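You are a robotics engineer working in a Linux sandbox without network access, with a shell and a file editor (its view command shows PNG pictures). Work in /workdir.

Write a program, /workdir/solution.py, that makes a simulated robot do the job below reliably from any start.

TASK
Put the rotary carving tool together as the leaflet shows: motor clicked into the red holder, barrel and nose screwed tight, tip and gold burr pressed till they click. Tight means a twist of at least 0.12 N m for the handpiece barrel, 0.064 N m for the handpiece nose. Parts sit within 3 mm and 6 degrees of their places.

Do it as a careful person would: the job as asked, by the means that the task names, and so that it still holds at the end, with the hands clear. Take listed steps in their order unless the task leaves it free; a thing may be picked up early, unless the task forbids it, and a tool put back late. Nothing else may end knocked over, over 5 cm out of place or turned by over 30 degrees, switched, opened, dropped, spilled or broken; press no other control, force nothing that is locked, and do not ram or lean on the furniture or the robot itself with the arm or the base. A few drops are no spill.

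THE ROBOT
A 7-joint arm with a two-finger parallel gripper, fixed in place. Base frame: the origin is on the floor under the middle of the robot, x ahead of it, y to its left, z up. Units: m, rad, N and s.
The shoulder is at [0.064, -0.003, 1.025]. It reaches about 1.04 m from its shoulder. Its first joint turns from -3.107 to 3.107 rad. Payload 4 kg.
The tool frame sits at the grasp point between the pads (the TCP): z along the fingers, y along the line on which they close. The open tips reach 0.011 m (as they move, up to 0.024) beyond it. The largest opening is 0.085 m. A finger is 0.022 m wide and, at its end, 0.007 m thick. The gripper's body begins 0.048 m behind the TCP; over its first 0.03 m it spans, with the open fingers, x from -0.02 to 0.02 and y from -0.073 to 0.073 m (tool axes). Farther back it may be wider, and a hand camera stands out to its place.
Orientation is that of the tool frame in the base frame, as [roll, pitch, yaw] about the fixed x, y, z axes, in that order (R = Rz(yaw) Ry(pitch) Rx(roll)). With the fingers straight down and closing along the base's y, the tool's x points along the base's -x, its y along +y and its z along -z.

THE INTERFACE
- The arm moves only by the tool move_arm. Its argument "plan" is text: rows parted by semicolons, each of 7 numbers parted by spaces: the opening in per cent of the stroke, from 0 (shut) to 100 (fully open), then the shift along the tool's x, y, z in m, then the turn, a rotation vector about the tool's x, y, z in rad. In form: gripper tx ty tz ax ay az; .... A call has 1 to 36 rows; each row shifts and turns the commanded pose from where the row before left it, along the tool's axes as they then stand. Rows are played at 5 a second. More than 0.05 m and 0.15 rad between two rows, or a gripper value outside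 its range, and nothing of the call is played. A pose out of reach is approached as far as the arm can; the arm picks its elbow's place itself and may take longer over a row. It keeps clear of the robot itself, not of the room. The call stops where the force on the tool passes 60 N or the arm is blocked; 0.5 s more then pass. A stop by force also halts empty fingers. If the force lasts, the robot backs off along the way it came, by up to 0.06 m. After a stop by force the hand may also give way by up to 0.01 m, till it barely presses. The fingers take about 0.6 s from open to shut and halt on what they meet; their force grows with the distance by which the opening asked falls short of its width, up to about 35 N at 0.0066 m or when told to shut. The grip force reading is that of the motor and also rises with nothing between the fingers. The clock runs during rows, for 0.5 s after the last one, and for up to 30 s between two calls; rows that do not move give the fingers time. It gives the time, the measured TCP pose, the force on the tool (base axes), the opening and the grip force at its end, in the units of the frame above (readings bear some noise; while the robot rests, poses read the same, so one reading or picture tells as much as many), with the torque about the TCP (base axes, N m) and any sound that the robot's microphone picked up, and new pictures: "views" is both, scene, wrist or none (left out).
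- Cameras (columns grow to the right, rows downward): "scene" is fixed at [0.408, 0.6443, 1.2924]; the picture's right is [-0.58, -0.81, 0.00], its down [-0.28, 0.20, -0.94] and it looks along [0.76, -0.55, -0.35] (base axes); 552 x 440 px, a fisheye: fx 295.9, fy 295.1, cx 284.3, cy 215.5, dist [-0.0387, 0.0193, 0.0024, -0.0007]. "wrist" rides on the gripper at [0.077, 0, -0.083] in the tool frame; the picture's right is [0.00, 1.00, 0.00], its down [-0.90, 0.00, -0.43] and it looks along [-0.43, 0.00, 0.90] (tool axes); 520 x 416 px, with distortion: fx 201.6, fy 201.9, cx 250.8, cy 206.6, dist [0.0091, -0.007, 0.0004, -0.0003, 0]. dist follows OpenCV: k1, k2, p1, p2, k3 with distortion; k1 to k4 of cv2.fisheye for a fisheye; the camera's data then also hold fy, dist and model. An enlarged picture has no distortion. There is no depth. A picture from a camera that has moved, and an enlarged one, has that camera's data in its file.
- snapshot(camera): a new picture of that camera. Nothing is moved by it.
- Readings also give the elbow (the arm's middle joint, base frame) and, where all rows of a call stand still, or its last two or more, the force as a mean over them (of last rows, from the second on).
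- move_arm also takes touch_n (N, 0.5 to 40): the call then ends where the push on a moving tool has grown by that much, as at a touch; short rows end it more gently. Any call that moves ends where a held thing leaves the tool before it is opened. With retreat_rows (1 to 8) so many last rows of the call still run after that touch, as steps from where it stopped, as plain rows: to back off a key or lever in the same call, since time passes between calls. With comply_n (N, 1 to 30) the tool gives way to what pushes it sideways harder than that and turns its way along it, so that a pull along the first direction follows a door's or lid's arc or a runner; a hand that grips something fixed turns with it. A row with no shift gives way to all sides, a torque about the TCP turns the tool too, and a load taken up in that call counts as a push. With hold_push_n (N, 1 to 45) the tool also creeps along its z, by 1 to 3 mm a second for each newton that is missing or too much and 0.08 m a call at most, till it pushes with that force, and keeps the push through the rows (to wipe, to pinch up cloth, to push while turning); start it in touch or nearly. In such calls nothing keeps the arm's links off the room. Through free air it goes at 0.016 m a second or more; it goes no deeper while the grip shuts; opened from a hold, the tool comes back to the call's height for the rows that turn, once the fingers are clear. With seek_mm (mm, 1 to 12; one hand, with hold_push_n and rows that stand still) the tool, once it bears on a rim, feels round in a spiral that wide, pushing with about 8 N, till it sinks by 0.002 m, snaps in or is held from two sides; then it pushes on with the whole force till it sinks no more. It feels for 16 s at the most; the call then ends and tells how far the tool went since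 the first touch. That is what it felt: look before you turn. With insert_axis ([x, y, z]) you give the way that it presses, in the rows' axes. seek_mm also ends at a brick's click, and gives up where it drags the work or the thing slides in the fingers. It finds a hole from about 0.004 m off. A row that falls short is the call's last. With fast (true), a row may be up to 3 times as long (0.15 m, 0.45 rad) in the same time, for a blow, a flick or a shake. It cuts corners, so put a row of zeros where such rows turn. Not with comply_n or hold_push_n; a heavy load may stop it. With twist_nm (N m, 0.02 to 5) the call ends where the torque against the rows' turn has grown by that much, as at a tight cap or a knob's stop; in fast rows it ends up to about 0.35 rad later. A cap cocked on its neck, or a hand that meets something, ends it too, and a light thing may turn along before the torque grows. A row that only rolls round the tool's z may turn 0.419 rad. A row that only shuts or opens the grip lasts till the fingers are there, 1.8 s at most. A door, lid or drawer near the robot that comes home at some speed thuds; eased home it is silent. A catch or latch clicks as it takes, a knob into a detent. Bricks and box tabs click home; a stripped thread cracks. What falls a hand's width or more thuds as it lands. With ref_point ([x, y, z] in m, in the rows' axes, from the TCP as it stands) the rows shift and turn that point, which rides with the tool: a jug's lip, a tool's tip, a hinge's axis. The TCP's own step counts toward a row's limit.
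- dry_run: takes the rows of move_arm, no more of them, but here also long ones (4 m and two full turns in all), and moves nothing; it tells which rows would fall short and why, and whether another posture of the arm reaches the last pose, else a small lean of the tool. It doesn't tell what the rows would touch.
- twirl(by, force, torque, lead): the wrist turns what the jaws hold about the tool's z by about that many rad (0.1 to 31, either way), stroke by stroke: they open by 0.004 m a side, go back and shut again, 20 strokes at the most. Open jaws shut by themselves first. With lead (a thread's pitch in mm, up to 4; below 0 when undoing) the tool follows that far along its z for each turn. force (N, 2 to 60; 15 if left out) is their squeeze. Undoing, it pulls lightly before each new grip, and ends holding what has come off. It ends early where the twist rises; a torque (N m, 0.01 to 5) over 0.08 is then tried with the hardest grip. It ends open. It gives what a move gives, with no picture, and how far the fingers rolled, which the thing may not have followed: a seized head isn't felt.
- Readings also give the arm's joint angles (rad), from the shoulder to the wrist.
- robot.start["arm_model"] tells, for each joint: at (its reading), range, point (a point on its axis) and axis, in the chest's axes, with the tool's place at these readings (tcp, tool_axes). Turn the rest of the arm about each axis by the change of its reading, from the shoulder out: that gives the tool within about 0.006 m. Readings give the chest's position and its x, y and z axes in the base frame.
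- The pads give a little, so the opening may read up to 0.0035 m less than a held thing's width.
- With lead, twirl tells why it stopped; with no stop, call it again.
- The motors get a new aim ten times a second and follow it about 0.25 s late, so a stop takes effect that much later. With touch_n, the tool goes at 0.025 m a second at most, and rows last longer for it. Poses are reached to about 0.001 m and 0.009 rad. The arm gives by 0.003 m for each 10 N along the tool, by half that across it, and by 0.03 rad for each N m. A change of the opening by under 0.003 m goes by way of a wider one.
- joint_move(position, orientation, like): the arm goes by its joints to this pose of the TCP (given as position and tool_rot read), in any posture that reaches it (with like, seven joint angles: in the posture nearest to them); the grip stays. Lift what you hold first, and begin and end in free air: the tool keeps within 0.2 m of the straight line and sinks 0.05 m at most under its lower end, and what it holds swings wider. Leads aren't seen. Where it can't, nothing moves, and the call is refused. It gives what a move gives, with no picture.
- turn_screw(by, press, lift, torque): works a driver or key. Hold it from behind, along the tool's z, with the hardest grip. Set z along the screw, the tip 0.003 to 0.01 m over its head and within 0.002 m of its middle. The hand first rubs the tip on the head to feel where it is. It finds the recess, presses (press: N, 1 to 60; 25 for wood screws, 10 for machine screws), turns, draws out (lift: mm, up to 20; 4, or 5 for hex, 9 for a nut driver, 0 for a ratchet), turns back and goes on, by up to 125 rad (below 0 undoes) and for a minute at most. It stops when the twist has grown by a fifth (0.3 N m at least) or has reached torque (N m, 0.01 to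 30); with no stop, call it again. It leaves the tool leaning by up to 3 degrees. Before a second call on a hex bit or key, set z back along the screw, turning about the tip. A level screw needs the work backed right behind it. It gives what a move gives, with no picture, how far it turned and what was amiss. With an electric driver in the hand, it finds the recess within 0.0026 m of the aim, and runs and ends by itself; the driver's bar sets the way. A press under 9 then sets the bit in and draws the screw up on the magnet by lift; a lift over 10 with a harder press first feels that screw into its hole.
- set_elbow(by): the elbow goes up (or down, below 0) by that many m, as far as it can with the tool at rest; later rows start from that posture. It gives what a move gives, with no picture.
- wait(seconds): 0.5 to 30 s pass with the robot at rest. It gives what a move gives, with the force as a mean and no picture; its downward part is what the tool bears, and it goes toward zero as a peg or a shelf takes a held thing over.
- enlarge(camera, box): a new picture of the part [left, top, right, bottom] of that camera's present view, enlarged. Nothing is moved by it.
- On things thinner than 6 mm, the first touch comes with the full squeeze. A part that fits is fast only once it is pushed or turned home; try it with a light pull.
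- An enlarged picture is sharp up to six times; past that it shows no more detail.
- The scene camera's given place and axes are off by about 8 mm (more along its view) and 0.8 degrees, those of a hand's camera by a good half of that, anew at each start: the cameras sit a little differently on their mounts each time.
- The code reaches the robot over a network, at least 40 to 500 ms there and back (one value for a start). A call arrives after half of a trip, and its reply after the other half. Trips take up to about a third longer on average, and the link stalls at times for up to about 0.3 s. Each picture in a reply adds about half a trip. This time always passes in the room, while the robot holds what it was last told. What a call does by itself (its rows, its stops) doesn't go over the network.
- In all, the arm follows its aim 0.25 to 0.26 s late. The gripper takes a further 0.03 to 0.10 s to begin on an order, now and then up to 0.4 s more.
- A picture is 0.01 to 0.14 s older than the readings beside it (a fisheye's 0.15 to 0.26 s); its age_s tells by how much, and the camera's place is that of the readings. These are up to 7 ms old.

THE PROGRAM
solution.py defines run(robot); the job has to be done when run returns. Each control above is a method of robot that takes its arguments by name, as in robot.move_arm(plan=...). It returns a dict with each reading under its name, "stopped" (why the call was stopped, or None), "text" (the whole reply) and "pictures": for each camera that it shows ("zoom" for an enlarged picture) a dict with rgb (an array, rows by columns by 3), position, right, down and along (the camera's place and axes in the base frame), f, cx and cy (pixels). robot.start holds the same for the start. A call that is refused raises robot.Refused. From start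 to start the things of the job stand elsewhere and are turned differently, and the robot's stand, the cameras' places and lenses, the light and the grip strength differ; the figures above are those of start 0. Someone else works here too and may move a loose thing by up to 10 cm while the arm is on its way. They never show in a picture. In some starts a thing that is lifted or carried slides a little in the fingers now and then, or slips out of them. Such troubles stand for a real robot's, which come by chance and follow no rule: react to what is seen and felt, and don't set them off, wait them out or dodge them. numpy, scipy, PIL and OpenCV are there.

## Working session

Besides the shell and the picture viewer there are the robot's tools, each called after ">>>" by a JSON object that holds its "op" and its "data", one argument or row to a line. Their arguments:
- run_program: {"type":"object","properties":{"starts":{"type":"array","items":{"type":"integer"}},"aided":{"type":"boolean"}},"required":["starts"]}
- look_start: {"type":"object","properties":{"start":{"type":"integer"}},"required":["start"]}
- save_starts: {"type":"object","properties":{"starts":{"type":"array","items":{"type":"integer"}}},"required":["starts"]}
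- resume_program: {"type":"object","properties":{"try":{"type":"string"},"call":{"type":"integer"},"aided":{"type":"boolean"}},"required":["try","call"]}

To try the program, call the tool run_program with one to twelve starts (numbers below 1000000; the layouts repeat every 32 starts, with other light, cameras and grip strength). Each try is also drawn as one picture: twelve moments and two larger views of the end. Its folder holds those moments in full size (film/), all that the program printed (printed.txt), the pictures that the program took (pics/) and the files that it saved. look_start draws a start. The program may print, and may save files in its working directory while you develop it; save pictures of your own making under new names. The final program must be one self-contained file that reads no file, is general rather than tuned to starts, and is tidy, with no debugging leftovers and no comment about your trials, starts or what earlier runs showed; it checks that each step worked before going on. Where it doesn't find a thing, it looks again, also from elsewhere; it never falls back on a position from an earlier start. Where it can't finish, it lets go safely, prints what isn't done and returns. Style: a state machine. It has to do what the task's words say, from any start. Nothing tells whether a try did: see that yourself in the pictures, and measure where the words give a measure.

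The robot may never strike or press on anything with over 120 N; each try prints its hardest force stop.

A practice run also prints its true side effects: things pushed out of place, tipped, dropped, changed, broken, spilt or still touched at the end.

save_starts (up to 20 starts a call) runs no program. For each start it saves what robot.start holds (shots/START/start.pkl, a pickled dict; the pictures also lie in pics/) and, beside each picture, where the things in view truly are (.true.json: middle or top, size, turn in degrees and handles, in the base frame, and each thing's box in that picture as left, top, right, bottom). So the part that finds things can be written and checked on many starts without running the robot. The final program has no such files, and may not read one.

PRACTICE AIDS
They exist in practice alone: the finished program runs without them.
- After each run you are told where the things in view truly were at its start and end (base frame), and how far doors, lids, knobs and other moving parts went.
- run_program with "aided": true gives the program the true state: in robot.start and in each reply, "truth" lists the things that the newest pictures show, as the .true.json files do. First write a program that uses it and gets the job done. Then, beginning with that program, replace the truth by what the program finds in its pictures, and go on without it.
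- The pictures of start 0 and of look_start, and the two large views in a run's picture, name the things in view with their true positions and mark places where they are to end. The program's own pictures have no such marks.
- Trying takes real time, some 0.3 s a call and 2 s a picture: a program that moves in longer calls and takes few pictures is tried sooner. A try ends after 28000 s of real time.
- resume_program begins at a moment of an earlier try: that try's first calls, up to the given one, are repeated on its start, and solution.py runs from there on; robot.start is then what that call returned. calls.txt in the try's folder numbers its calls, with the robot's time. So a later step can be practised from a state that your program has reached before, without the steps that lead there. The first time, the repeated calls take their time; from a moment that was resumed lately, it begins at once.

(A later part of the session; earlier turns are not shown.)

View /workdir/runs/043_start206/film.png

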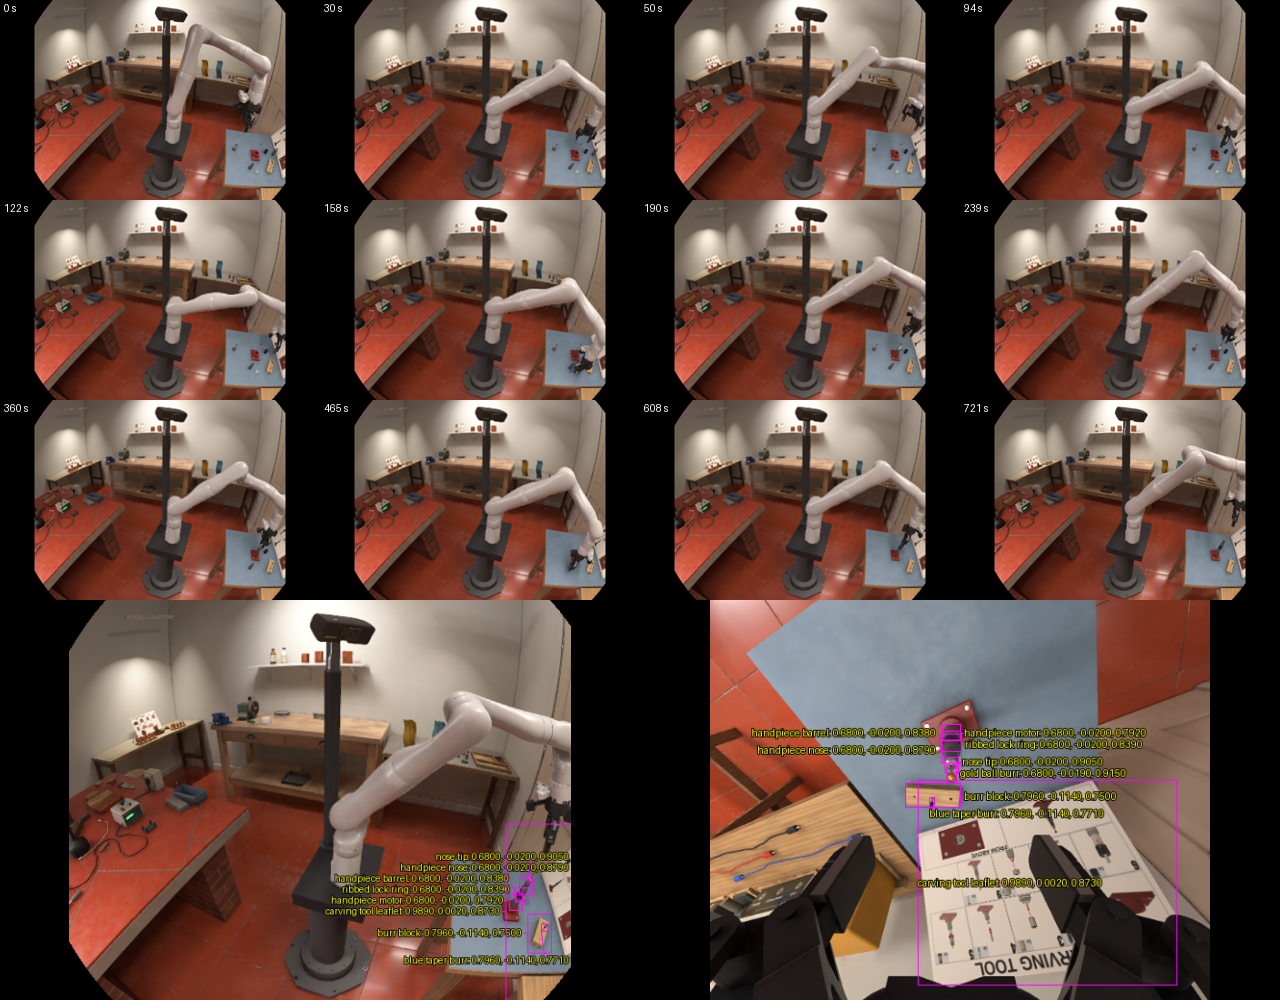

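>>> {"op": "run_program", "data": {
  "starts": [208,209,210,211,212,213,214,215]
}}

```text
start 208: the program ran to its end; ended at 692 s after 309 calls; force stops 0; side effects: none; picture: runs/044_start208/film.png
truly, at the start (base frame, m): drive coupling middle [0.669, 0.036, 0.75], turned -76.0 degrees; collet spindle middle [0.595, 0.008, 0.789], turned -93.0 degrees; ribbed lock ring middle [0.795, 0.134, 0.755], turned 5.0 degrees; handpiece motor middle [0.535, 0.109, 0.779], turned 9.0 degrees; handpiece barrel middle [0.568, 0.216, 0.764], turned -94.0 degrees; handpiece nose middle [0.726, 0.148, 0.765], turned -105.0 degrees; nose tip middle [0.768, -0.011, 0.745], turned -3.0 degrees; gold ball burr middle [0.59, -0.072, 0.77], turned -93.0 degrees; black plug middle [0.7, -0.34, 0.747], turned -90.0 degrees; blue taper burr middle [0.592, -0.032, 0.771], turned -93.0 degrees; burr block middle [0.592, -0.032, 0.75], turned -93.0 degrees
truly, at the end (base frame, m): collet spindle middle [0.63, 0.131, 0.871], turned -95.0 degrees; ribbed lock ring middle [0.63, 0.131, 0.839], turned 3.0 degrees; handpiece motor middle [0.63, 0.13, 0.792], turned 28.0 degrees; handpiece barrel middle [0.63, 0.13, 0.838], turned -94.0 degrees; handpiece nose middle [0.63, 0.13, 0.879], turned -99.0 degrees; nose tip middle [0.63, 0.13, 0.905], turned -1.0 degrees; gold ball burr middle [0.63, 0.131, 0.915], turned -90.0 degrees; blue taper burr middle [0.593, -0.033, 0.771], turned -93.0 degrees; burr block middle [0.593, -0.033, 0.75], turned -93.0 degrees; carving tool leaflet middle [0.96, 0.146, 0.873], turned -91.0 degrees
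The carving tool is put together.

start 209: the program ran to its end; ended at 677 s after 287 calls; force stops 0; side effects: none; picture: runs/044_start209/film.png
truly, at the start (base frame, m): drive coupling middle [0.461, 0.222, 0.75], turned -140.0 degrees; collet spindle middle [0.759, 0.133, 0.789], turned -35.0 degrees; ribbed lock ring middle [0.7, 0.083, 0.755], turned 85.0 degrees; handpiece motor middle [0.51, 0.203, 0.779], turned -4.0 degrees; handpiece barrel middle [0.587, 0.059, 0.764], turned -65.0 degrees; handpiece nose middle [0.692, -0.019, 0.765], turned -36.0 degrees; nose tip middle [0.64, 0.338, 0.745], turned -134.0 degrees
truly, at the end (base frame, m): collet spindle middle [0.601, 0.149, 0.871], turned -36.0 degrees; ribbed lock ring middle [0.601, 0.148, 0.839], turned 86.0 degrees; handpiece motor middle [0.601, 0.148, 0.792], turned 13.0 degrees; handpiece barrel middle [0.601, 0.148, 0.838], turned -61.0 degrees; handpiece nose middle [0.601, 0.148, 0.879], turned -31.0 degrees; nose tip middle [0.601, 0.148, 0.905], turned -134.0 degrees; gold ball burr middle [0.601, 0.149, 0.915], turned -35.0 degrees; blue taper burr middle [0.792, 0.11, 0.771], turned -34.0 degrees; burr block middle [0.792, 0.11, 0.75], turned -34.0 degrees; carving tool leaflet middle [0.827, 0.366, 0.873], turned -38.0 degrees
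The carving tool is put together.

start 210: the program ran to its end; ended at 730 s after 283 calls; force stops 0; side effects: none; picture: runs/044_start210/film.png
truly, at the start (base frame, m): drive coupling middle [0.498, -0.049, 0.75], turned 4.0 degrees; collet spindle middle [0.683, -0.044, 0.789], turned -125.0 degrees; ribbed lock ring middle [0.44, 0.144, 0.755], turned -93.0 degrees; handpiece motor middle [0.497, 0.029, 0.779], turned 72.0 degrees; handpiece barrel middle [0.404, 0.195, 0.764], turned 164.0 degrees; handpiece nose middle [0.508, -0.098, 0.765], turned 6.0 degrees; nose tip middle [0.71, 0.128, 0.745], turned 58.0 degrees; gold ball burr middle [0.637, -0.109, 0.77], turned -125.0 degrees; blue taper burr middle [0.66, -0.076, 0.771], turned -125.0 degrees; burr block middle [0.66, -0.076, 0.75], turned -125.0 degrees; blue plug middle [0.736, -0.31, 0.747], turned -90.0 degrees; black plug middle [0.65, -0.44, 0.747], turned -90.0 degrees
truly, at the end (base frame, m): collet spindle middle [0.58, 0.03, 0.871], turned -117.0 degrees; ribbed lock ring middle [0.58, 0.03, 0.839], turned -96.0 degrees; handpiece motor middle [0.58, 0.03, 0.792], turned 28.0 degrees; handpiece barrel middle [0.58, 0.03, 0.838], turned 162.0 degrees; handpiece nose middle [0.58, 0.03, 0.879], turned 10.0 degrees; nose tip middle [0.58, 0.03, 0.905], turned 63.0 degrees; gold ball burr middle [0.58, 0.03, 0.915], turned -115.0 degrees; blue taper burr middle [0.66, -0.076, 0.771], turned -125.0 degrees; burr block middle [0.66, -0.076, 0.75], turned -125.0 degrees; carving tool leaflet middle [0.879, 0.048, 0.873], turned -94.0 degrees
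The carving tool is put together.

start 211: the program ran to its end; ended at 646 s after 283 calls; force stops 0; side effects: none; picture: runs/044_start211/film.png
truly, at the start (base frame, m): drive coupling middle [0.56, 0.167, 0.75], turned 32.0 degrees; collet spindle middle [0.855, -0.009, 0.789], turned -91.0 degrees; ribbed lock ring middle [0.547, 0.082, 0.755], turned 151.0 degrees; handpiece motor middle [0.597, -0.073, 0.779], turned -145.0 degrees; handpiece barrel middle [0.773, -0.027, 0.764], turned 28.0 degrees; handpiece nose middle [0.57, -0.13, 0.765], turned 69.0 degrees; nose tip middle [0.521, 0.139, 0.745], turned -33.0 degrees
truly, at the end (base frame, m): collet spindle middle [0.68, -0.02, 0.871], turned -92.0 degrees; ribbed lock ring middle [0.68, -0.02, 0.839], turned 151.0 degrees; handpiece motor middle [0.68, -0.02, 0.792], turned -152.0 degrees; handpiece barrel middle [0.68, -0.02, 0.838], turned 34.0 degrees; handpiece nose middle [0.68, -0.02, 0.879], turned 73.0 degrees; nose tip middle [0.68, -0.02, 0.905], turned -33.0 degrees; gold ball burr middle [0.68, -0.02, 0.915], turned -91.0 degrees; blue taper burr middle [0.853, -0.048, 0.771], turned -91.0 degrees; burr block middle [0.853, -0.048, 0.75], turned -91.0 degrees; carving tool leaflet middle [1.011, -0.013, 0.873], turned -87.0 degrees
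The carving tool is put together.

start 212: the program ran to its end; ended at 736 s after 317 calls; force stops 0; side effects: none; picture: runs/044_start212/film.png
truly, at the start (base frame, m): drive coupling middle [0.477, 0.126, 0.75], turned -127.0 degrees; collet spindle middle [0.679, 0.055, 0.789], turned -95.0 degrees; ribbed lock ring middle [0.434, 0.118, 0.755], turned 130.0 degrees; handpiece motor middle [0.479, 0.202, 0.779], turned 127.0 degrees; handpiece barrel middle [0.591, 0.279, 0.764], turned 147.0 degrees; handpiece nose middle [0.422, 0.224, 0.765], turned 52.0 degrees; nose tip middle [0.479, 0.287, 0.745], turned 136.0 degrees
truly, at the end (base frame, m): collet spindle middle [0.58, 0.13, 0.871], turned -95.0 degrees; ribbed lock ring middle [0.58, 0.13, 0.839], turned 129.0 degrees; handpiece motor middle [0.58, 0.13, 0.792], turned 148.0 degrees; handpiece barrel middle [0.58, 0.13, 0.838], turned 143.0 degrees; handpiece nose middle [0.58, 0.13, 0.879], turned 55.0 degrees; nose tip middle [0.58, 0.13, 0.905], turned 135.0 degrees; gold ball burr middle [0.58, 0.13, 0.915], turned -68.0 degrees; blue taper burr middle [0.675, 0.015, 0.771], turned -94.0 degrees; burr block middle [0.675, 0.015, 0.75], turned -94.0 degrees; carving tool leaflet middle [0.861, 0.118, 0.873], turned -82.0 degrees
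The carving tool is put together.

start 213: the program ran to its end; ended at 655 s after 297 calls; force stops 0; side effects: none; picture: runs/044_start213/film.png
truly, at the start (base frame, m): drive coupling middle [0.593, 0.235, 0.75], turned 104.0 degrees; collet spindle middle [0.632, -0.02, 0.789], turned -67.0 degrees; ribbed lock ring middle [0.617, 0.173, 0.755], turned 6.0 degrees; handpiece motor middle [0.788, 0.161, 0.779], turned -169.0 degrees; handpiece barrel middle [0.67, 0.171, 0.764], turned 110.0 degrees; handpiece nose middle [0.823, -0.009, 0.765], turned 107.0 degrees; nose tip middle [0.747, 0.054, 0.745], turned 145.0 degrees; gold ball burr middle [0.664, -0.094, 0.77], turned -67.0 degrees; blue taper burr middle [0.648, -0.057, 0.771], turned -67.0 degrees; burr block middle [0.648, -0.057, 0.75], turned -67.0 degrees
truly, at the end (base frame, m): collet spindle middle [0.68, 0.08, 0.871], turned -67.0 degrees; ribbed lock ring middle [0.68, 0.08, 0.839], turned 4.0 degrees; handpiece motor middle [0.68, 0.08, 0.792], turned 148.0 degrees; handpiece barrel middle [0.68, 0.08, 0.838], turned 115.0 degrees; handpiece nose middle [0.68, 0.08, 0.879], turned 109.0 degrees; nose tip middle [0.68, 0.08, 0.905], turned 146.0 degrees; gold ball burr middle [0.68, 0.08, 0.915], turned -50.0 degrees; blue taper burr middle [0.648, -0.058, 0.771], turned -67.0 degrees; burr block middle [0.648, -0.058, 0.75], turned -67.0 degrees; carving tool leaflet middle [0.974, 0.065, 0.873], turned -85.0 degrees
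The carving tool is put together.

start 214: the program ran to its end; ended at 742 s after 331 calls; force stops 0; side effects: none; picture: runs/044_start214/film.png
truly, at the start (base frame, m): drive coupling middle [0.623, 0.038, 0.75], turned 106.0 degrees; collet spindle middle [0.809, -0.029, 0.789], turned -106.0 degrees; ribbed lock ring middle [0.622, -0.192, 0.755], turned 124.0 degrees; handpiece motor middle [0.769, 0.05, 0.779], turned 7.0 degrees; handpiece barrel middle [0.498, -0.085, 0.764], turned -97.0 degrees; handpiece nose middle [0.628, -0.122, 0.765], turned 59.0 degrees; nose tip middle [0.554, 0.174, 0.745], turned 89.0 degrees
truly, at the end (base frame, m): collet spindle middle [0.68, -0.02, 0.871], turned -106.0 degrees; ribbed lock ring middle [0.68, -0.019, 0.839], turned 127.0 degrees; handpiece motor middle [0.68, -0.02, 0.792], turned -32.0 degrees; handpiece barrel middle [0.68, -0.02, 0.838], turned -88.0 degrees; handpiece nose middle [0.68, -0.02, 0.879], turned 63.0 degrees; nose tip middle [0.68, -0.02, 0.905], turned 91.0 degrees; gold ball burr middle [0.68, -0.02, 0.915], turned -105.0 degrees; blue taper burr middle [0.797, -0.068, 0.771], turned -105.0 degrees; burr block middle [0.797, -0.067, 0.75], turned -105.0 degrees; carving tool leaflet middle [0.987, -0.021, 0.873], turned -92.0 degrees
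The carving tool is put together.

start 215: the program ran to its end; ended at 751 s after 277 calls; force stops 0; side effects: none; picture: runs/044_start215/film.png
truly, at the start (base frame, m): drive coupling middle [0.496, 0.094, 0.75], turned 51.0 degrees; collet spindle middle [0.698, 0.136, 0.789], turned -113.0 degrees; ribbed lock ring middle [0.501, 0.3, 0.755], turned -10.0 degrees; handpiece motor middle [0.452, 0.181, 0.779], turned 114.0 degrees; handpiece barrel middle [0.4, 0.249, 0.764], turned -136.0 degrees; handpiece nose middle [0.489, 0.006, 0.765], turned 51.0 degrees; nose tip middle [0.687, 0.264, 0.745], turned -59.0 degrees
truly, at the end (base frame, m): collet spindle middle [0.58, 0.13, 0.871], turned -114.0 degrees; ribbed lock ring middle [0.58, 0.13, 0.839], turned -12.0 degrees; handpiece motor middle [0.58, 0.13, 0.792], turned 88.0 degrees; handpiece barrel middle [0.58, 0.13, 0.838], turned -136.0 degrees; handpiece nose middle [0.58, 0.13, 0.879], turned 54.0 degrees; nose tip middle [0.58, 0.13, 0.905], turned -61.0 degrees; gold ball burr middle [0.58, 0.13, 0.915], turned -114.0 degrees; blue taper burr middle [0.683, 0.099, 0.771], turned -113.0 degrees; burr block middle [0.683, 0.099, 0.75], turned -113.0 degrees; carving tool leaflet middle [0.88, 0.131, 0.873], turned -88.0 degrees
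The carving tool is put together.
```

```bash
cd /workdir && cmp solution.py /tmp/solution_043.py && cmp solution.py runs/044_start215/solution.py && echo same; for d in runs/04[34]_*; do echo "$(basename $d) $(awk '{printf "%s", ($4=="enlarge")?"e":($4=="twirl")?"T":($4=="move_arm")?".":"J"}' $d/calls.txt | sed -E 's/e{4,}/S/g; s/\.+/./g')"; done
```

```text
same
043_start200 .eee.e.e.e.e.e.e.e.S.S.e.e.e.ee.e.e.e.e.e.e.e.e.e.ee.e.e.e.e.ee.TT.e.e.e.e.e.e.e.e.e.ee.TT.e.e.e.e.e.e.e.e.e.ee.e.
043_start201 .eee.e.e.e.e.e.e.e.S.S.e.e.e.ee.e.e.e.e.e.e.e.e.e.ee.e.e.e.e.ee.TT.e.e.e.e.e.e.e.e.e.ee.TT.e.e.e.e.e.e.e.e.e.ee.e.
043_start202 .eee.e.e.e.e.e.e.e.S.S.e.e.e.ee.e.e.e.e.e.e.e.e.e.ee.e.e.e.e.ee.ee.TT.e.e.e.e.e.e.e.e.e.ee.TT.e.e.e.e.e.e.e.e.e.ee.e.
043_start203 .eee.e.e.e.e.e.e.e.S.S.e.e.e.e.e.e.ee.e.e.e.e.e.e.e.e.e.ee.e.e.e.e.ee.TT.e.e.e.e.e.e.e.e.e.ee.TT.e.e.e.e.e.e.e.e.e.ee.e.
043_start204 .eee.e.e.e.e.e.e.e.S.S.e.e.e.ee.e.e.e.e.e.e.e.e.e.ee.e.e.e.e.ee.TT.e.e.e.e.e.e.e.e.e.ee.TT.e.e.e.e.e.e.e.e.e.ee.e.
043_start205 .eee.e.e.e.e.e.e.e.S.S.e.e.e.ee.e.e.e.e.e.e.e.e.e.ee.e.e.e.e.ee.TT.e.e.e.e.e.e.e.e.e.ee.TT.e.e.e.e.e.e.e.e.e.ee.e.
043_start206 .eee.e.e.e.e.e.e.e.S.S.e.e.e.ee.e.e.e.e.e.e.e.e.e.ee.e.e.e.e.ee.TT.e.e.e.e.e.e.e.e.e.ee.TT.e.e.e.e.e.e.e.e.e.ee.e.
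043_start207 .eee.e.e.e.e.e.e.e.S.S.J.e.e.e.ee.e.e.e.e.e.e.e.e.e.ee.e.e.e.e.ee.TT.e.e.e.e.e.e.e.e.e.ee.TT.e.e.e.e.e.e.e.e.e.ee.e.
044_start208 .S.e.e.e.e.e.e.e.S.S.e.e.e.ee.e.e.e.e.e.e.e.e.e.ee.e.e.e.e.ee.TT.e.e.e.e.e.e.e.e.e.ee.TT.e.e.e.e.e.e.e.e.e.ee.e.
044_start209 .ee.e.e.e.e.e.e.e.S.S.e.e.e.ee.e.e.e.e.e.e.e.e.e.ee.e.e.e.e.ee.TT.e.e.e.e.e.e.e.e.e.ee.TT.e.e.e.e.e.e.e.e.e.ee.e.
044_start210 .eee.e.e.e.e.e.e.e.S.S.e.e.e.ee.e.e.e.e.e.e.e.e.e.ee.e.e.e.e.ee.TT.e.e.e.e.e.e.e.e.e.ee.TT.e.e.e.e.e.e.e.e.e.ee.e.
044_start211 .eee.e.e.e.e.e.e.e.S.S.e.e.e.ee.e.e.e.e.e.e.e.e.e.ee.e.e.e.e.ee.TT.e.e.e.e.e.e.e.e.e.ee.TT.e.e.e.e.e.e.e.e.e.ee.e.
044_start212 .eee.e.e.e.e.e.e.e.S.S.e.e.e.ee.e.e.e.e.e.e.e.e.e.ee.e.e.e.e.S.S.e.e.e.ee.TT.e.e.e.e.e.e.e.e.e.ee.TT.e.e.e.e.e.e.e.e.e.ee.e.
044_start213 .eee.e.e.e.e.e.e.e.S.S.J.e.e.e.ee.e.e.e.e.e.e.e.e.e.ee.e.e.e.e.ee.TT.e.e.e.e.e.e.e.e.e.ee.TT.e.e.e.e.e.e.e.e.e.ee.e.
044_start214 .eee.e.e.e.e.e.e.e.S.S.e.e.e.ee.e.e.e.e.e.e.e.e.e.ee.e.e.e.S.S.e.e.e.ee.TT.e.e.e.e.e.e.e.e.e.ee.TT.e.e.e.e.e.e.e.e.e.ee.e.
044_start215 .eee.e.e.e.e.e.e.e.S.S.e.e.e.ee.e.e.e.e.e.e.e.e.e.ee.e.e.e.e.ee.TT.e.e.e.e.e.e.e.e.e.ee.TT.e.e.e.e.e.e.e.e.e.ee.e.
```

>>> {"op": "run_program", "data": {
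  "starts": [216,217,218,219,220,221,222,223]
}}

```text
start 216: the program ran to its end; ended at 721 s after 284 calls; force stops 0; side effects: none; picture: runs/045_start216/film.png
truly, at the start (base frame, m): drive coupling middle [0.556, -0.279, 0.75], turned -136.0 degrees; collet spindle middle [0.66, -0.161, 0.789], turned -103.0 degrees; ribbed lock ring middle [0.754, -0.053, 0.755], turned 158.0 degrees; handpiece motor middle [0.531, -0.062, 0.779], turned -37.0 degrees; handpiece barrel middle [0.647, 0.084, 0.764], turned -36.0 degrees; handpiece nose middle [0.607, 0.009, 0.765], turned 127.0 degrees; nose tip middle [0.543, 0.02, 0.745], turned 77.0 degrees; gold ball burr middle [0.642, -0.239, 0.77], turned -103.0 degrees
truly, at the end (base frame, m): collet spindle middle [0.63, -0.07, 0.871], turned -105.0 degrees; ribbed lock ring middle [0.63, -0.07, 0.839], turned 150.0 degrees; handpiece motor middle [0.63, -0.07, 0.792], turned -32.0 degrees; handpiece barrel middle [0.63, -0.07, 0.838], turned -36.0 degrees; handpiece nose middle [0.63, -0.07, 0.879], turned 123.0 degrees; nose tip middle [0.63, -0.07, 0.905], turned 74.0 degrees; gold ball burr middle [0.63, -0.07, 0.915], turned -105.0 degrees; blue taper burr middle [0.651, -0.199, 0.771], turned -103.0 degrees; burr block middle [0.651, -0.199, 0.75], turned -103.0 degrees; carving tool leaflet middle [0.938, -0.069, 0.873], turned -86.0 degrees
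The carving tool is put together.

start 217: the program ran to its end; ended at 693 s after 319 calls; force stops 0; side effects: none; picture: runs/045_start217/film.png
truly, at the start (base frame, m): drive coupling middle [0.612, 0.039, 0.75], turned -108.0 degrees; collet spindle middle [0.8, -0.031, 0.789], turned -86.0 degrees; ribbed lock ring middle [0.593, 0.092, 0.755], turned 132.0 degrees; handpiece motor middle [0.835, 0.136, 0.779], turned -72.0 degrees; handpiece barrel middle [0.634, 0.161, 0.764], turned -107.0 degrees; handpiece nose middle [0.741, 0.099, 0.765], turned 80.0 degrees; nose tip middle [0.513, -0.007, 0.745], turned -73.0 degrees
truly, at the end (base frame, m): collet spindle middle [0.68, 0.03, 0.871], turned -76.0 degrees; ribbed lock ring middle [0.68, 0.03, 0.839], turned 130.0 degrees; handpiece motor middle [0.68, 0.03, 0.792], turned -92.0 degrees; handpiece barrel middle [0.68, 0.03, 0.838], turned -110.0 degrees; handpiece nose middle [0.68, 0.03, 0.879], turned 83.0 degrees; nose tip middle [0.68, 0.03, 0.905], turned -71.0 degrees; gold ball burr middle [0.68, 0.031, 0.915], turned -74.0 degrees; burr block middle [0.804, -0.071, 0.75], turned -86.0 degrees; carving tool leaflet middle [0.996, 0.039, 0.873], turned -85.0 degrees
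The carving tool is put together.

start 218: the program ran to its end; ended at 687 s after 303 calls; force stops 0; side effects: none; picture: runs/045_start218/film.png
truly, at the start (base frame, m): drive coupling middle [0.559, 0.093, 0.75], turned 48.0 degrees; collet spindle middle [0.718, -0.141, 0.789], turned -75.0 degrees; ribbed lock ring middle [0.584, -0.188, 0.755], turned -164.0 degrees; handpiece motor middle [0.836, 0.058, 0.779], turned -14.0 degrees; handpiece barrel middle [0.711, 0.172, 0.764], turned -153.0 degrees; handpiece nose middle [0.539, -0.127, 0.765], turned 138.0 degrees; nose tip middle [0.658, -0.116, 0.745], turned 146.0 degrees; gold ball burr middle [0.739, -0.218, 0.77], turned -75.0 degrees
truly, at the end (base frame, m): collet spindle middle [0.68, -0.02, 0.871], turned -78.0 degrees; ribbed lock ring middle [0.68, -0.02, 0.839], turned -168.0 degrees; handpiece motor middle [0.68, -0.02, 0.792], turned -28.0 degrees; handpiece barrel middle [0.68, -0.02, 0.838], turned -155.0 degrees; handpiece nose middle [0.68, -0.02, 0.879], turned 135.0 degrees; nose tip middle [0.68, -0.02, 0.905], turned 147.0 degrees; gold ball burr middle [0.68, -0.02, 0.915], turned -57.0 degrees; blue taper burr middle [0.728, -0.18, 0.771], turned -75.0 degrees; burr block middle [0.728, -0.18, 0.75], turned -75.0 degrees; carving tool leaflet middle [0.986, -0.018, 0.873], turned -96.0 degrees
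The carving tool is put together.

start 219: the program ran to its end; ended at 1012 s after 374 calls; force stops 0; side effects: none; picture: runs/045_start219/film.png
truly, at the start (base frame, m): drive coupling middle [0.566, -0.011, 0.75], turned 165.0 degrees; collet spindle middle [0.755, -0.13, 0.789], turned -79.0 degrees; ribbed lock ring middle [0.826, 0.006, 0.755], turned -149.0 degrees; handpiece motor middle [0.752, 0.042, 0.779], turned 101.0 degrees; handpiece barrel middle [0.635, 0.049, 0.764], turned -175.0 degrees; handpiece nose middle [0.775, 0.095, 0.765], turned -125.0 degrees; nose tip middle [0.48, -0.051, 0.745], turned -63.0 degrees; gold ball burr middle [0.771, -0.208, 0.77], turned -79.0 degrees
truly, at the end (base frame, m): collet spindle middle [0.68, -0.02, 0.871], turned -78.0 degrees; ribbed lock ring middle [0.68, -0.02, 0.839], turned -153.0 degrees; handpiece motor middle [0.68, -0.02, 0.792], turned 88.0 degrees; handpiece barrel middle [0.68, -0.02, 0.838], turned -174.0 degrees; handpiece nose middle [0.68, -0.02, 0.879], turned -120.0 degrees; nose tip middle [0.68, -0.02, 0.905], turned -63.0 degrees; gold ball burr middle [0.68, -0.02, 0.915], turned -77.0 degrees; blue taper burr middle [0.763, -0.17, 0.771], turned -78.0 degrees; burr block middle [0.763, -0.17, 0.75], turned -78.0 degrees; carving tool leaflet middle [0.999, -0.021, 0.873], turned -87.0 degrees
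The carving tool is put together.

start 220: the program ran to its end; ended at 678 s after 284 calls; force stops 0; side effects: none; picture: runs/045_start220/film.png
truly, at the start (base frame, m): drive coupling middle [0.771, -0.021, 0.75], turned 138.0 degrees; collet spindle middle [0.715, -0.046, 0.789], turned -97.0 degrees; handpiece motor middle [0.578, -0.065, 0.779], turned -43.0 degrees; handpiece barrel middle [0.569, -0.128, 0.764], turned -107.0 degrees; handpiece nose middle [0.787, -0.068, 0.765], turned -118.0 degrees; nose tip middle [0.609, 0.175, 0.745], turned -177.0 degrees; gold ball burr middle [0.705, -0.126, 0.77], turned -97.0 degrees
truly, at the end (base frame, m): collet spindle middle [0.63, -0.02, 0.871], turned -97.0 degrees; ribbed lock ring middle [0.63, -0.02, 0.839], turned 161.0 degrees; handpiece motor middle [0.63, -0.02, 0.792], turned -32.0 degrees; handpiece barrel middle [0.63, -0.02, 0.838], turned -104.0 degrees; handpiece nose middle [0.63, -0.02, 0.879], turned -114.0 degrees; nose tip middle [0.63, -0.02, 0.905], turned -170.0 degrees; gold ball burr middle [0.63, -0.02, 0.915], turned -96.0 degrees; blue taper burr middle [0.71, -0.086, 0.771], turned -97.0 degrees; burr block middle [0.71, -0.086, 0.75], turned -97.0 degrees; carving tool leaflet middle [0.924, -0.016, 0.873], turned -89.0 degrees
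The carving tool is put together.

start 221: the program ran to its end; ended at 595 s after 260 calls; force stops 0; side effects: none; picture: runs/045_start221/film.png
truly, at the start (base frame, m): drive coupling middle [0.678, 0.087, 0.75], turned -36.0 degrees; collet spindle middle [0.613, -0.145, 0.789], turned -54.0 degrees; ribbed lock ring middle [0.461, -0.167, 0.755], turned -141.0 degrees; handpiece motor middle [0.73, 0.137, 0.779], turned -74.0 degrees; handpiece barrel middle [0.48, 0.077, 0.764], turned 48.0 degrees; handpiece nose middle [0.739, -0.026, 0.765], turned -170.0 degrees; nose tip middle [0.55, -0.122, 0.745], turned -32.0 degrees; gold ball burr middle [0.66, -0.209, 0.77], turned -54.0 degrees; blue taper burr middle [0.637, -0.177, 0.771], turned -54.0 degrees
truly, at the end (base frame, m): collet spindle middle [0.63, -0.02, 0.871], turned -54.0 degrees; ribbed lock ring middle [0.63, -0.02, 0.839], turned -143.0 degrees; handpiece motor middle [0.63, -0.02, 0.792], turned -92.0 degrees; handpiece barrel middle [0.63, -0.02, 0.838], turned 57.0 degrees; handpiece nose middle [0.63, -0.02, 0.879], turned -164.0 degrees; nose tip middle [0.63, -0.02, 0.905], turned -32.0 degrees; gold ball burr middle [0.63, -0.02, 0.915], turned -54.0 degrees; blue taper burr middle [0.637, -0.178, 0.771], turned -54.0 degrees; burr block middle [0.637, -0.178, 0.75], turned -54.0 degrees; carving tool leaflet middle [0.934, -0.025, 0.873], turned -86.0 degrees
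The carving tool is put together.

start 222: the program ran to its end; ended at 730 s after 294 calls; force stops 0; side effects: none; picture: runs/045_start222/film.png
truly, at the start (base frame, m): drive coupling middle [0.543, 0.03, 0.75], turned 126.0 degrees; collet spindle middle [0.777, -0.005, 0.789], turned -124.0 degrees; ribbed lock ring middle [0.635, -0.081, 0.755], turned 102.0 degrees; handpiece motor middle [0.791, 0.098, 0.779], turned -161.0 degrees; handpiece barrel middle [0.532, -0.015, 0.764], turned 120.0 degrees; handpiece nose middle [0.714, 0.178, 0.765], turned 32.0 degrees; nose tip middle [0.684, 0.096, 0.745], turned -9.0 degrees; black plug middle [0.7, -0.44, 0.747], turned -90.0 degrees; blue plug middle [0.786, -0.31, 0.747], turned -90.0 degrees
truly, at the end (base frame, m): collet spindle middle [0.63, 0.03, 0.871], turned -126.0 degrees; ribbed lock ring middle [0.63, 0.03, 0.839], turned 101.0 degrees; handpiece motor middle [0.63, 0.03, 0.792], turned -152.0 degrees; handpiece barrel middle [0.63, 0.03, 0.838], turned 121.0 degrees; handpiece nose middle [0.63, 0.03, 0.879], turned 34.0 degrees; nose tip middle [0.63, 0.03, 0.905], turned -17.0 degrees; gold ball burr middle [0.63, 0.03, 0.915], turned -125.0 degrees; blue taper burr middle [0.755, -0.039, 0.771], turned -124.0 degrees; burr block middle [0.755, -0.039, 0.75], turned -124.0 degrees; carving tool leaflet middle [0.935, 0.037, 0.873], turned -91.0 degrees
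The carving tool is put together.

start 223: the program ran to its end; ended at 722 s after 286 calls; force stops 0; side effects: none; picture: runs/045_start223/film.png
truly, at the start (base frame, m): drive coupling middle [0.738, 0.158, 0.75], turned 64.0 degrees; collet spindle middle [0.802, 0.014, 0.789], turned -95.0 degrees; ribbed lock ring middle [0.61, 0.096, 0.755], turned 77.0 degrees; handpiece motor middle [0.568, 0.297, 0.779], turned -142.0 degrees; handpiece barrel middle [0.685, 0.206, 0.764], turned -167.0 degrees; handpiece nose middle [0.747, 0.24, 0.765], turned -73.0 degrees; nose tip middle [0.752, 0.12, 0.745], turned 121.0 degrees
truly, at the end (base frame, m): collet spindle middle [0.68, 0.08, 0.871], turned -95.0 degrees; ribbed lock ring middle [0.68, 0.08, 0.839], turned 78.0 degrees; handpiece motor middle [0.68, 0.08, 0.792], turned -152.0 degrees; handpiece barrel middle [0.68, 0.08, 0.838], turned -166.0 degrees; handpiece nose middle [0.68, 0.08, 0.879], turned -65.0 degrees; nose tip middle [0.68, 0.08, 0.905], turned 112.0 degrees; gold ball burr middle [0.68, 0.08, 0.915], turned -95.0 degrees; blue taper burr middle [0.799, -0.026, 0.771], turned -95.0 degrees; burr block middle [0.799, -0.026, 0.75], turned -95.0 degrees; carving tool leaflet middle [0.974, 0.071, 0.873], turned -99.0 degrees
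The carving tool is put together.
```

```bash
cd /workdir && cat > /tmp/seq.sh <<'EOF'
for d in "$@"; do echo "$(basename $d) $(awk '{printf "%s", ($4=="enlarge")?"e":($4=="twirl")?"T":($4=="move_arm")?".":"J"}' $d/calls.txt | sed -E 's/e{4,}/S/g; s/\.+/./g')"; done
EOF
sh /tmp/seq.sh runs/045_*; for r in 044_start212 044_start214 045_start219; do echo $r; ls runs/$r/pics | sed 's/_zoom//' | grep png | tr '\n' ' ' | sed 's/.png//g'; echo; awk '$4!="move_arm"{printf "%s:%s ", $1, substr($4,1,1)}' runs/$r/calls.txt; echo; done
```

```text
045_start216 .eee.e.e.e.e.e.e.e.S.S.e.e.e.ee.e.e.e.e.e.e.e.e.e.ee.e.e.e.e.ee.TT.e.e.e.e.e.e.e.e.e.ee.TT.e.e.e.e.e.e.e.e.e.ee.e.
045_start217 .eee.e.e.e.e.e.e.e.S.S.J.e.e.e.ee.e.e.e.e.e.e.e.e.e.ee.e.e.e.e.ee.TT.e.e.e.e.e.e.e.S.S.e.e.e.ee.TT.e.e.e.e.e.e.e.e.e.ee.e.
045_start218 .eee.e.e.e.e.e.e.e.S.S.e.e.e.ee.e.e.e.e.e.e.e.e.e.e.ee.e.e.e.e.ee.TT.e.e.e.e.e.e.e.e.e.ee.ee.TT.e.e.e.e.e.e.e.e.e.ee.e.
045_start219 .eee.e.e.e.e.e.e.e.S.S.J.e.e.e.ee.e.e.e.S.S.e.e.e.e.e.e.e.e.ee.e.e.e.e.ee.TT.e.e.e.e.e.e.e.e.e.ee.TT.e.S.S.e.e.e.e.e.e.e.e.e.S.S.e.e.e.e.e.e.e.e.ee.e.
045_start220 .eee.e.e.e.e.e.e.e.S.S.e.e.e.ee.e.e.e.e.e.e.e.e.e.ee.e.e.e.e.ee.TT.e.e.e.e.e.e.e.e.e.ee.TT.e.e.e.e.e.e.e.e.e.ee.e.
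045_start221 .ee.e.e.e.e.e.e.e.S.S.e.e.e.ee.e.e.e.e.e.e.e.e.e.ee.e.e.e.e.ee.TT.e.e.e.e.e.e.e.e.e.ee.TT.e.e.e.e.e.e.e.e.e.ee.e.
045_start222 .eee.e.e.e.e.e.e.e.S.S.e.e.e.ee.e.e.e.e.e.e.e.e.e.e.ee.e.e.e.e.ee.TT.e.e.e.e.e.e.e.e.e.ee.TT.e.e.e.e.e.e.e.e.e.ee.e.
045_start223 .ee.e.e.e.e.e.e.e.S.S.e.e.e.ee.e.e.e.e.e.e.e.e.e.ee.e.e.e.e.ee.TT.e.e.e.e.e.e.e.e.e.ee.TT.e.e.e.e.e.e.e.e.e.ee.e.
044_start212
000_scene 000_wrist 002 003 005 008 010 013 015 018 020 023 028 029 030 031 032 033 039 040 041 042 043 044 055 059 063 069 070 083 089 093 097 103 113 119 122 126 132 133 147 152 155 160 171 172 173 174 175 176 181 182 183 184 185 186 190 193 197 204 205 226 230 233 238 245 255 259 262 265 272 273 297 301 304 307 313 327 331 334 338 345 346 355 
2:e 3:e 4:e 6:e 8:e 10:e 12:e 14:e 16:e 18:e 22:e 23:e 24:e 25:e 26:e 27:e 31:e 32:e 33:e 34:e 35:e 36:e 44:e 47:e 50:e 55:e 56:e 67:e 72:e 75:e 78:e 84:e 92:e 97:e 100:e 103:e 109:e 110:e 122:e 126:e 129:e 134:e 143:e 144:e 145:e 146:e 147:e 148:e 152:e 153:e 154:e 155:e 156:e 157:e 160:e 163:e 167:e 173:e 174:e 188:t 189:t 192:e 196:e 199:e 204:e 210:e 219:e 223:e 226:e 229:e 235:e 236:e 253:t 254:t 257:e 261:e 264:e 267:e 273:e 286:e 290:e 293:e 297:e 303:e 304:e 313:e 
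044_start214
000_scene 000_wrist 004 005 006 009 011 014 016 019 021 024 029 030 031 032 033 034 039 040 041 042 043 044 055 059 063 069 070 088 094 098 105 112 129 135 138 143 149 150 162 166 169 176 177 178 179 180 181 186 187 188 189 190 191 195 198 201 208 209 225 229 232 238 245 262 266 269 272 279 280 305 309 312 316 322 333 337 340 343 349 350 366 
3:e 4:e 5:e 7:e 9:e 11:e 13:e 15:e 17:e 19:e 23:e 24:e 25:e 26:e 27:e 28:e 32:e 33:e 34:e 35:e 36:e 37:e 45:e 48:e 52:e 57:e 58:e 73:e 78:e 81:e 88:e 94:e 109:e 114:e 117:e 121:e 127:e 128:e 138:e 142:e 145:e 151:e 152:e 153:e 154:e 155:e 156:e 160:e 161:e 162:e 163:e 164:e 165:e 168:e 171:e 174:e 180:e 181:e 190:t 191:t 194:e 198:e 201:e 207:e 213:e 229:e 233:e 236:e 239:e 245:e 246:e 264:t 265:t 268:e 272:e 275:e 279:e 285:e 295:e 299:e 302:e 305:e 311:e 312:e 327:e 
045_start219
000_scene 000_wrist 002 003 004 007 010 012 015 017 020 023 028 029 030 032 033 034 039 040 042 043 044 045 061 065 072 078 079 088 094 097 105 106 107 108 109 110 115 116 117 118 119 120 124 127 132 138 150 155 158 162 168 169 181 186 189 193 200 201 223 227 230 233 240 248 253 256 259 265 266 288 294 295 296 297 298 299 303 304 305 306 307 308 311 315 318 321 324 328 331 334 337 343 344 345 346 347 348 351 352 353 354 355 356 360 363 366 372 384 388 391 394 400 401 414 
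2:e 3:e 4:e 6:e 8:e 10:e 12:e 14:e 16:e 18:e 22:e 23:e 24:e 25:e 26:e 27:e 31:e 32:e 33:e 34:e 35:e 36:e 45:j 48:e 51:e 57:e 62:e 63:e 70:e 75:e 78:e 84:e 85:e 86:e 87:e 88:e 89:e 93:e 94:e 95:e 96:e 97:e 98:e 101:e 104:e 108:e 114:e 124:e 129:e 132:e 135:e 141:e 142:e 153:e 157:e 160:e 164:e 170:e 171:e 186:t 187:t 190:e 194:e 197:e 200:e 206:e 214:e 218:e 221:e 224:e 230:e 231:e 247:t 248:t 251:e 256:e 257:e 258:e 259:e 260:e 261:e 265:e 266:e 267:e 268:e 269:e 270:e 273:e 276:e 279:e 282:e 285:e 288:e 291:e 294:e 297:e 302:e 303:e 304:e 305:e 306:e 307:e 310:e 311:e 312:e 313:e 314:e 315:e 318:e 321:e 324:e 330:e 341:e 345:e 348:e 351:e 357:e 358:e 370:e 
```

>>> {"op": "run_program", "data": {
  "starts": [224,225,226,227,228,229,230,231]
}}

```text
start 224: the program ran to its end; ended at 720 s after 315 calls; force stops 0; side effects: none; picture: runs/046_start224/film.png
truly, at the start (base frame, m): drive coupling middle [0.508, 0.068, 0.75], turned 66.0 degrees; collet spindle middle [0.725, -0.024, 0.789], turned -96.0 degrees; ribbed lock ring middle [0.555, -0.123, 0.755], turned -167.0 degrees; handpiece motor middle [0.629, -0.109, 0.779], turned -70.0 degrees; handpiece barrel middle [0.61, 0.105, 0.764], turned 12.0 degrees; handpiece nose middle [0.604, 0.01, 0.765], turned -7.0 degrees
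truly, at the end (base frame, m): collet spindle middle [0.68, 0.08, 0.871], turned -96.0 degrees; ribbed lock ring middle [0.68, 0.08, 0.839], turned -170.0 degrees; handpiece motor middle [0.68, 0.08, 0.792], turned -92.0 degrees; handpiece barrel middle [0.68, 0.08, 0.838], turned 16.0 degrees; handpiece nose middle [0.68, 0.08, 0.879], turned -5.0 degrees; nose tip middle [0.68, 0.08, 0.905], turned -69.0 degrees; gold ball burr middle [0.68, 0.081, 0.915], turned -95.0 degrees; blue taper burr middle [0.721, -0.064, 0.771], turned -96.0 degrees; burr block middle [0.721, -0.064, 0.75], turned -96.0 degrees; carving tool leaflet middle [0.995, 0.074, 0.873], turned -90.0 degrees
The carving tool is put together.

start 225: the program ran to its end; ended at 769 s after 345 calls; force stops 0; side effects: none; picture: runs/046_start225/film.png
truly, at the start (base frame, m): drive coupling middle [0.543, -0.144, 0.75], turned 156.0 degrees; collet spindle middle [0.736, -0.046, 0.789], turned -113.0 degrees; ribbed lock ring middle [0.6, -0.11, 0.755], turned -43.0 degrees; handpiece motor middle [0.462, -0.207, 0.779], turned -156.0 degrees; handpiece barrel middle [0.696, 0.131, 0.764], turned 115.0 degrees; handpiece nose middle [0.653, 0.187, 0.765], turned -5.0 degrees; nose tip middle [0.568, 0.034, 0.745], turned 0.0 degrees; burr block middle [0.72, -0.083, 0.75], turned -113.0 degrees
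truly, at the end (base frame, m): collet spindle middle [0.63, -0.019, 0.871], turned -107.0 degrees; ribbed lock ring middle [0.63, -0.02, 0.839], turned -42.0 degrees; handpiece motor middle [0.63, -0.02, 0.792], turned -92.0 degrees; handpiece barrel middle [0.63, -0.02, 0.838], turned 118.0 degrees; handpiece nose middle [0.63, -0.02, 0.879], turned -2.0 degrees; nose tip middle [0.63, -0.02, 0.905], turned -12.0 degrees; gold ball burr middle [0.63, -0.019, 0.915], turned -88.0 degrees; blue taper burr middle [0.72, -0.083, 0.771], turned -113.0 degrees; burr block middle [0.72, -0.083, 0.75], turned -113.0 degrees; carving tool leaflet middle [0.927, -0.036, 0.873], turned -87.0 degrees
The carving tool is put together.

start 226: the program ran to its end; ended at 632 s after 271 calls; force stops 0; side effects: none; picture: runs/046_start226/film.png
truly, at the start (base frame, m): drive coupling middle [0.603, 0.026, 0.75], turned 62.0 degrees; collet spindle middle [0.724, -0.133, 0.789], turned -66.0 degrees; ribbed lock ring middle [0.666, 0.015, 0.755], turned 79.0 degrees; handpiece motor middle [0.516, -0.175, 0.779], turned 11.0 degrees; handpiece barrel middle [0.672, 0.104, 0.764], turned -62.0 degrees; handpiece nose middle [0.549, -0.013, 0.765], turned 8.0 degrees; nose tip middle [0.44, -0.041, 0.745], turned 163.0 degrees
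truly, at the end (base frame, m): collet spindle middle [0.63, -0.07, 0.871], turned -64.0 degrees; ribbed lock ring middle [0.63, -0.07, 0.839], turned 80.0 degrees; handpiece motor middle [0.63, -0.07, 0.792], turned -32.0 degrees; handpiece barrel middle [0.63, -0.07, 0.838], turned -69.0 degrees; handpiece nose middle [0.63, -0.07, 0.879], turned 8.0 degrees; nose tip middle [0.63, -0.07, 0.905], turned 165.0 degrees; gold ball burr middle [0.63, -0.07, 0.915], turned -66.0 degrees; blue taper burr middle [0.74, -0.169, 0.771], turned -66.0 degrees; burr block middle [0.74, -0.169, 0.75], turned -66.0 degrees; carving tool leaflet middle [0.945, -0.065, 0.873], turned -95.0 degrees
The carving tool is put together.

start 227: the program ran to its end; ended at 667 s after 281 calls; force stops 0; side effects: none; picture: runs/046_start227/film.png
truly, at the start (base frame, m): drive coupling middle [0.445, -0.002, 0.75], turned -25.0 degrees; collet spindle middle [0.679, -0.068, 0.789], turned -84.0 degrees; ribbed lock ring middle [0.691, -0.006, 0.755], turned 124.0 degrees; handpiece motor middle [0.458, 0.21, 0.779], turned 153.0 degrees; handpiece barrel middle [0.63, 0.187, 0.764], turned 167.0 degrees; handpiece nose middle [0.491, -0.016, 0.765], turned -53.0 degrees; nose tip middle [0.453, -0.132, 0.745], turned 30.0 degrees; gold ball burr middle [0.686, -0.148, 0.77], turned -84.0 degrees; black plug middle [0.65, -0.44, 0.747], turned -90.0 degrees; blue taper burr middle [0.683, -0.108, 0.771], turned -84.0 degrees; burr block middle [0.683, -0.108, 0.75], turned -84.0 degrees
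truly, at the end (base frame, m): collet spindle middle [0.58, 0.03, 0.871], turned -86.0 degrees; ribbed lock ring middle [0.58, 0.03, 0.839], turned 125.0 degrees; handpiece motor middle [0.58, 0.03, 0.792], turned 148.0 degrees; handpiece barrel middle [0.58, 0.03, 0.838], turned 171.0 degrees; handpiece nose middle [0.58, 0.03, 0.879], turned -48.0 degrees; nose tip middle [0.58, 0.03, 0.905], turned 31.0 degrees; gold ball burr middle [0.58, 0.03, 0.915], turned -62.0 degrees; blue taper burr middle [0.682, -0.108, 0.771], turned -85.0 degrees; burr block middle [0.683, -0.108, 0.75], turned -85.0 degrees; carving tool leaflet middle [0.849, 0.021, 0.873], turned -89.0 degrees
The carving tool is put together.

start 228: the program ran to its end; ended at 985 s after 429 calls; force stops 0; side effects: none; picture: runs/046_start228/film.png
truly, at the start (base frame, m): drive coupling middle [0.514, 0.125, 0.75], turned 133.0 degrees; collet spindle middle [0.584, -0.027, 0.789], turned -118.0 degrees; ribbed lock ring middle [0.409, -0.088, 0.755], turned -44.0 degrees; handpiece motor middle [0.57, 0.173, 0.779], turned -111.0 degrees; handpiece barrel middle [0.521, 0.04, 0.764], turned 177.0 degrees; handpiece nose middle [0.687, 0.141, 0.765], turned 4.0 degrees; nose tip middle [0.39, 0.06, 0.745], turned 109.0 degrees; gold ball burr middle [0.546, -0.098, 0.77], turned -118.0 degrees; blue taper burr middle [0.565, -0.063, 0.771], turned -118.0 degrees; burr block middle [0.565, -0.063, 0.75], turned -118.0 degrees
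truly, at the end (base frame, m): collet spindle middle [0.58, 0.08, 0.871], turned -116.0 degrees; ribbed lock ring middle [0.58, 0.08, 0.839], turned -46.0 degrees; handpiece motor middle [0.58, 0.08, 0.792], turned -152.0 degrees; handpiece barrel middle [0.58, 0.08, 0.838], turned 178.0 degrees; handpiece nose middle [0.58, 0.08, 0.879], turned 4.0 degrees; nose tip middle [0.58, 0.08, 0.905], turned 120.0 degrees; gold ball burr middle [0.58, 0.08, 0.915], turned -107.0 degrees; blue taper burr middle [0.565, -0.063, 0.771], turned -118.0 degrees; burr block middle [0.565, -0.063, 0.75], turned -118.0 degrees; carving tool leaflet middle [0.909, 0.07, 0.873], turned -87.0 degrees
The carving tool is put together.

start 229: the program ran to its end; ended at 680 s after 289 calls; force stops 0; side effects: none; picture: runs/046_start229/film.png
truly, at the start (base frame, m): drive coupling middle [0.561, -0.023, 0.75], turned -9.0 degrees; collet spindle middle [0.688, -0.115, 0.789], turned -110.0 degrees; ribbed lock ring middle [0.524, 0.018, 0.755], turned 157.0 degrees; handpiece motor middle [0.499, 0.066, 0.779], turned 93.0 degrees; handpiece barrel middle [0.612, 0.06, 0.764], turned -91.0 degrees; handpiece nose middle [0.485, 0.128, 0.765], turned -124.0 degrees; nose tip middle [0.767, 0.045, 0.745], turned 54.0 degrees; gold ball burr middle [0.66, -0.19, 0.77], turned -110.0 degrees; blue taper burr middle [0.674, -0.152, 0.771], turned -110.0 degrees; burr block middle [0.674, -0.152, 0.75], turned -110.0 degrees; carving tool leaflet middle [0.914, -0.009, 0.873], turned -97.0 degrees
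truly, at the end (base frame, m): collet spindle middle [0.63, -0.02, 0.871], turned -110.0 degrees; ribbed lock ring middle [0.63, -0.019, 0.839], turned 157.0 degrees; handpiece motor middle [0.63, -0.02, 0.792], turned 88.0 degrees; handpiece barrel middle [0.63, -0.02, 0.838], turned -85.0 degrees; handpiece nose middle [0.63, -0.02, 0.879], turned -120.0 degrees; nose tip middle [0.63, -0.02, 0.905], turned 55.0 degrees; gold ball burr middle [0.63, -0.02, 0.915], turned -110.0 degrees; blue taper burr middle [0.674, -0.152, 0.771], turned -110.0 degrees; burr block middle [0.674, -0.152, 0.75], turned -110.0 degrees; carving tool leaflet middle [0.914, -0.009, 0.873], turned -97.0 degrees
The carving tool is put together.

start 230: the program ran to its end; ended at 706 s after 305 calls; force stops 0; side effects: none; picture: runs/046_start230/film.png
truly, at the start (base frame, m): drive coupling middle [0.56, 0.02, 0.75], turned 99.0 degrees; collet spindle middle [0.693, -0.062, 0.789], turned -119.0 degrees; ribbed lock ring middle [0.507, 0.073, 0.755], turned 85.0 degrees; handpiece motor middle [0.469, 0.19, 0.779], turned 156.0 degrees; handpiece barrel middle [0.561, -0.03, 0.764], turned 56.0 degrees; handpiece nose middle [0.56, 0.101, 0.765], turned -64.0 degrees; nose tip middle [0.629, 0.132, 0.745], turned -45.0 degrees; gold ball burr middle [0.654, -0.133, 0.77], turned -119.0 degrees
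truly, at the end (base frame, m): collet spindle middle [0.63, 0.03, 0.871], turned -121.0 degrees; ribbed lock ring middle [0.63, 0.03, 0.839], turned 83.0 degrees; handpiece motor middle [0.63, 0.03, 0.792], turned 149.0 degrees; handpiece barrel middle [0.63, 0.03, 0.838], turned 59.0 degrees; handpiece nose middle [0.63, 0.03, 0.879], turned -56.0 degrees; nose tip middle [0.63, 0.03, 0.905], turned -44.0 degrees; gold ball burr middle [0.63, 0.03, 0.915], turned -112.0 degrees; blue taper burr middle [0.674, -0.098, 0.771], turned -119.0 degrees; burr block middle [0.674, -0.098, 0.75], turned -119.0 degrees; carving tool leaflet middle [0.868, 0.008, 0.873], turned -91.0 degrees
The carving tool is put together.

start 231: the program ran to its end; ended at 871 s after 371 calls; force stops 0; side effects: none; picture: runs/046_start231/film.png
truly, at the start (base frame, m): drive coupling middle [0.601, 0.001, 0.75], turned 12.0 degrees; collet spindle middle [0.787, -0.017, 0.789], turned -90.0 degrees; ribbed lock ring middle [0.586, 0.075, 0.755], turned -82.0 degrees; handpiece motor middle [0.77, 0.17, 0.779], turned 130.0 degrees; handpiece barrel middle [0.559, 0.284, 0.764], turned 136.0 degrees; handpiece nose middle [0.709, 0.18, 0.765], turned -50.0 degrees; nose tip middle [0.639, 0.098, 0.745], turned -68.0 degrees; gold ball burr middle [0.787, -0.097, 0.77], turned -90.0 degrees
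truly, at the end (base frame, m): collet spindle middle [0.73, 0.08, 0.871], turned -84.0 degrees; ribbed lock ring middle [0.73, 0.08, 0.839], turned -80.0 degrees; handpiece motor middle [0.73, 0.08, 0.792], turned 148.0 degrees; handpiece barrel middle [0.73, 0.08, 0.838], turned -141.0 degrees; handpiece nose middle [0.73, 0.08, 0.879], turned -45.0 degrees; nose tip middle [0.73, 0.08, 0.905], turned -62.0 degrees; gold ball burr middle [0.73, 0.08, 0.915], turned -79.0 degrees; blue taper burr middle [0.788, -0.058, 0.771], turned -90.0 degrees; burr block middle [0.787, -0.058, 0.75], turned -90.0 degrees; carving tool leaflet middle [1.014, 0.061, 0.873], turned -89.0 degrees
The carving tool is put together.
```

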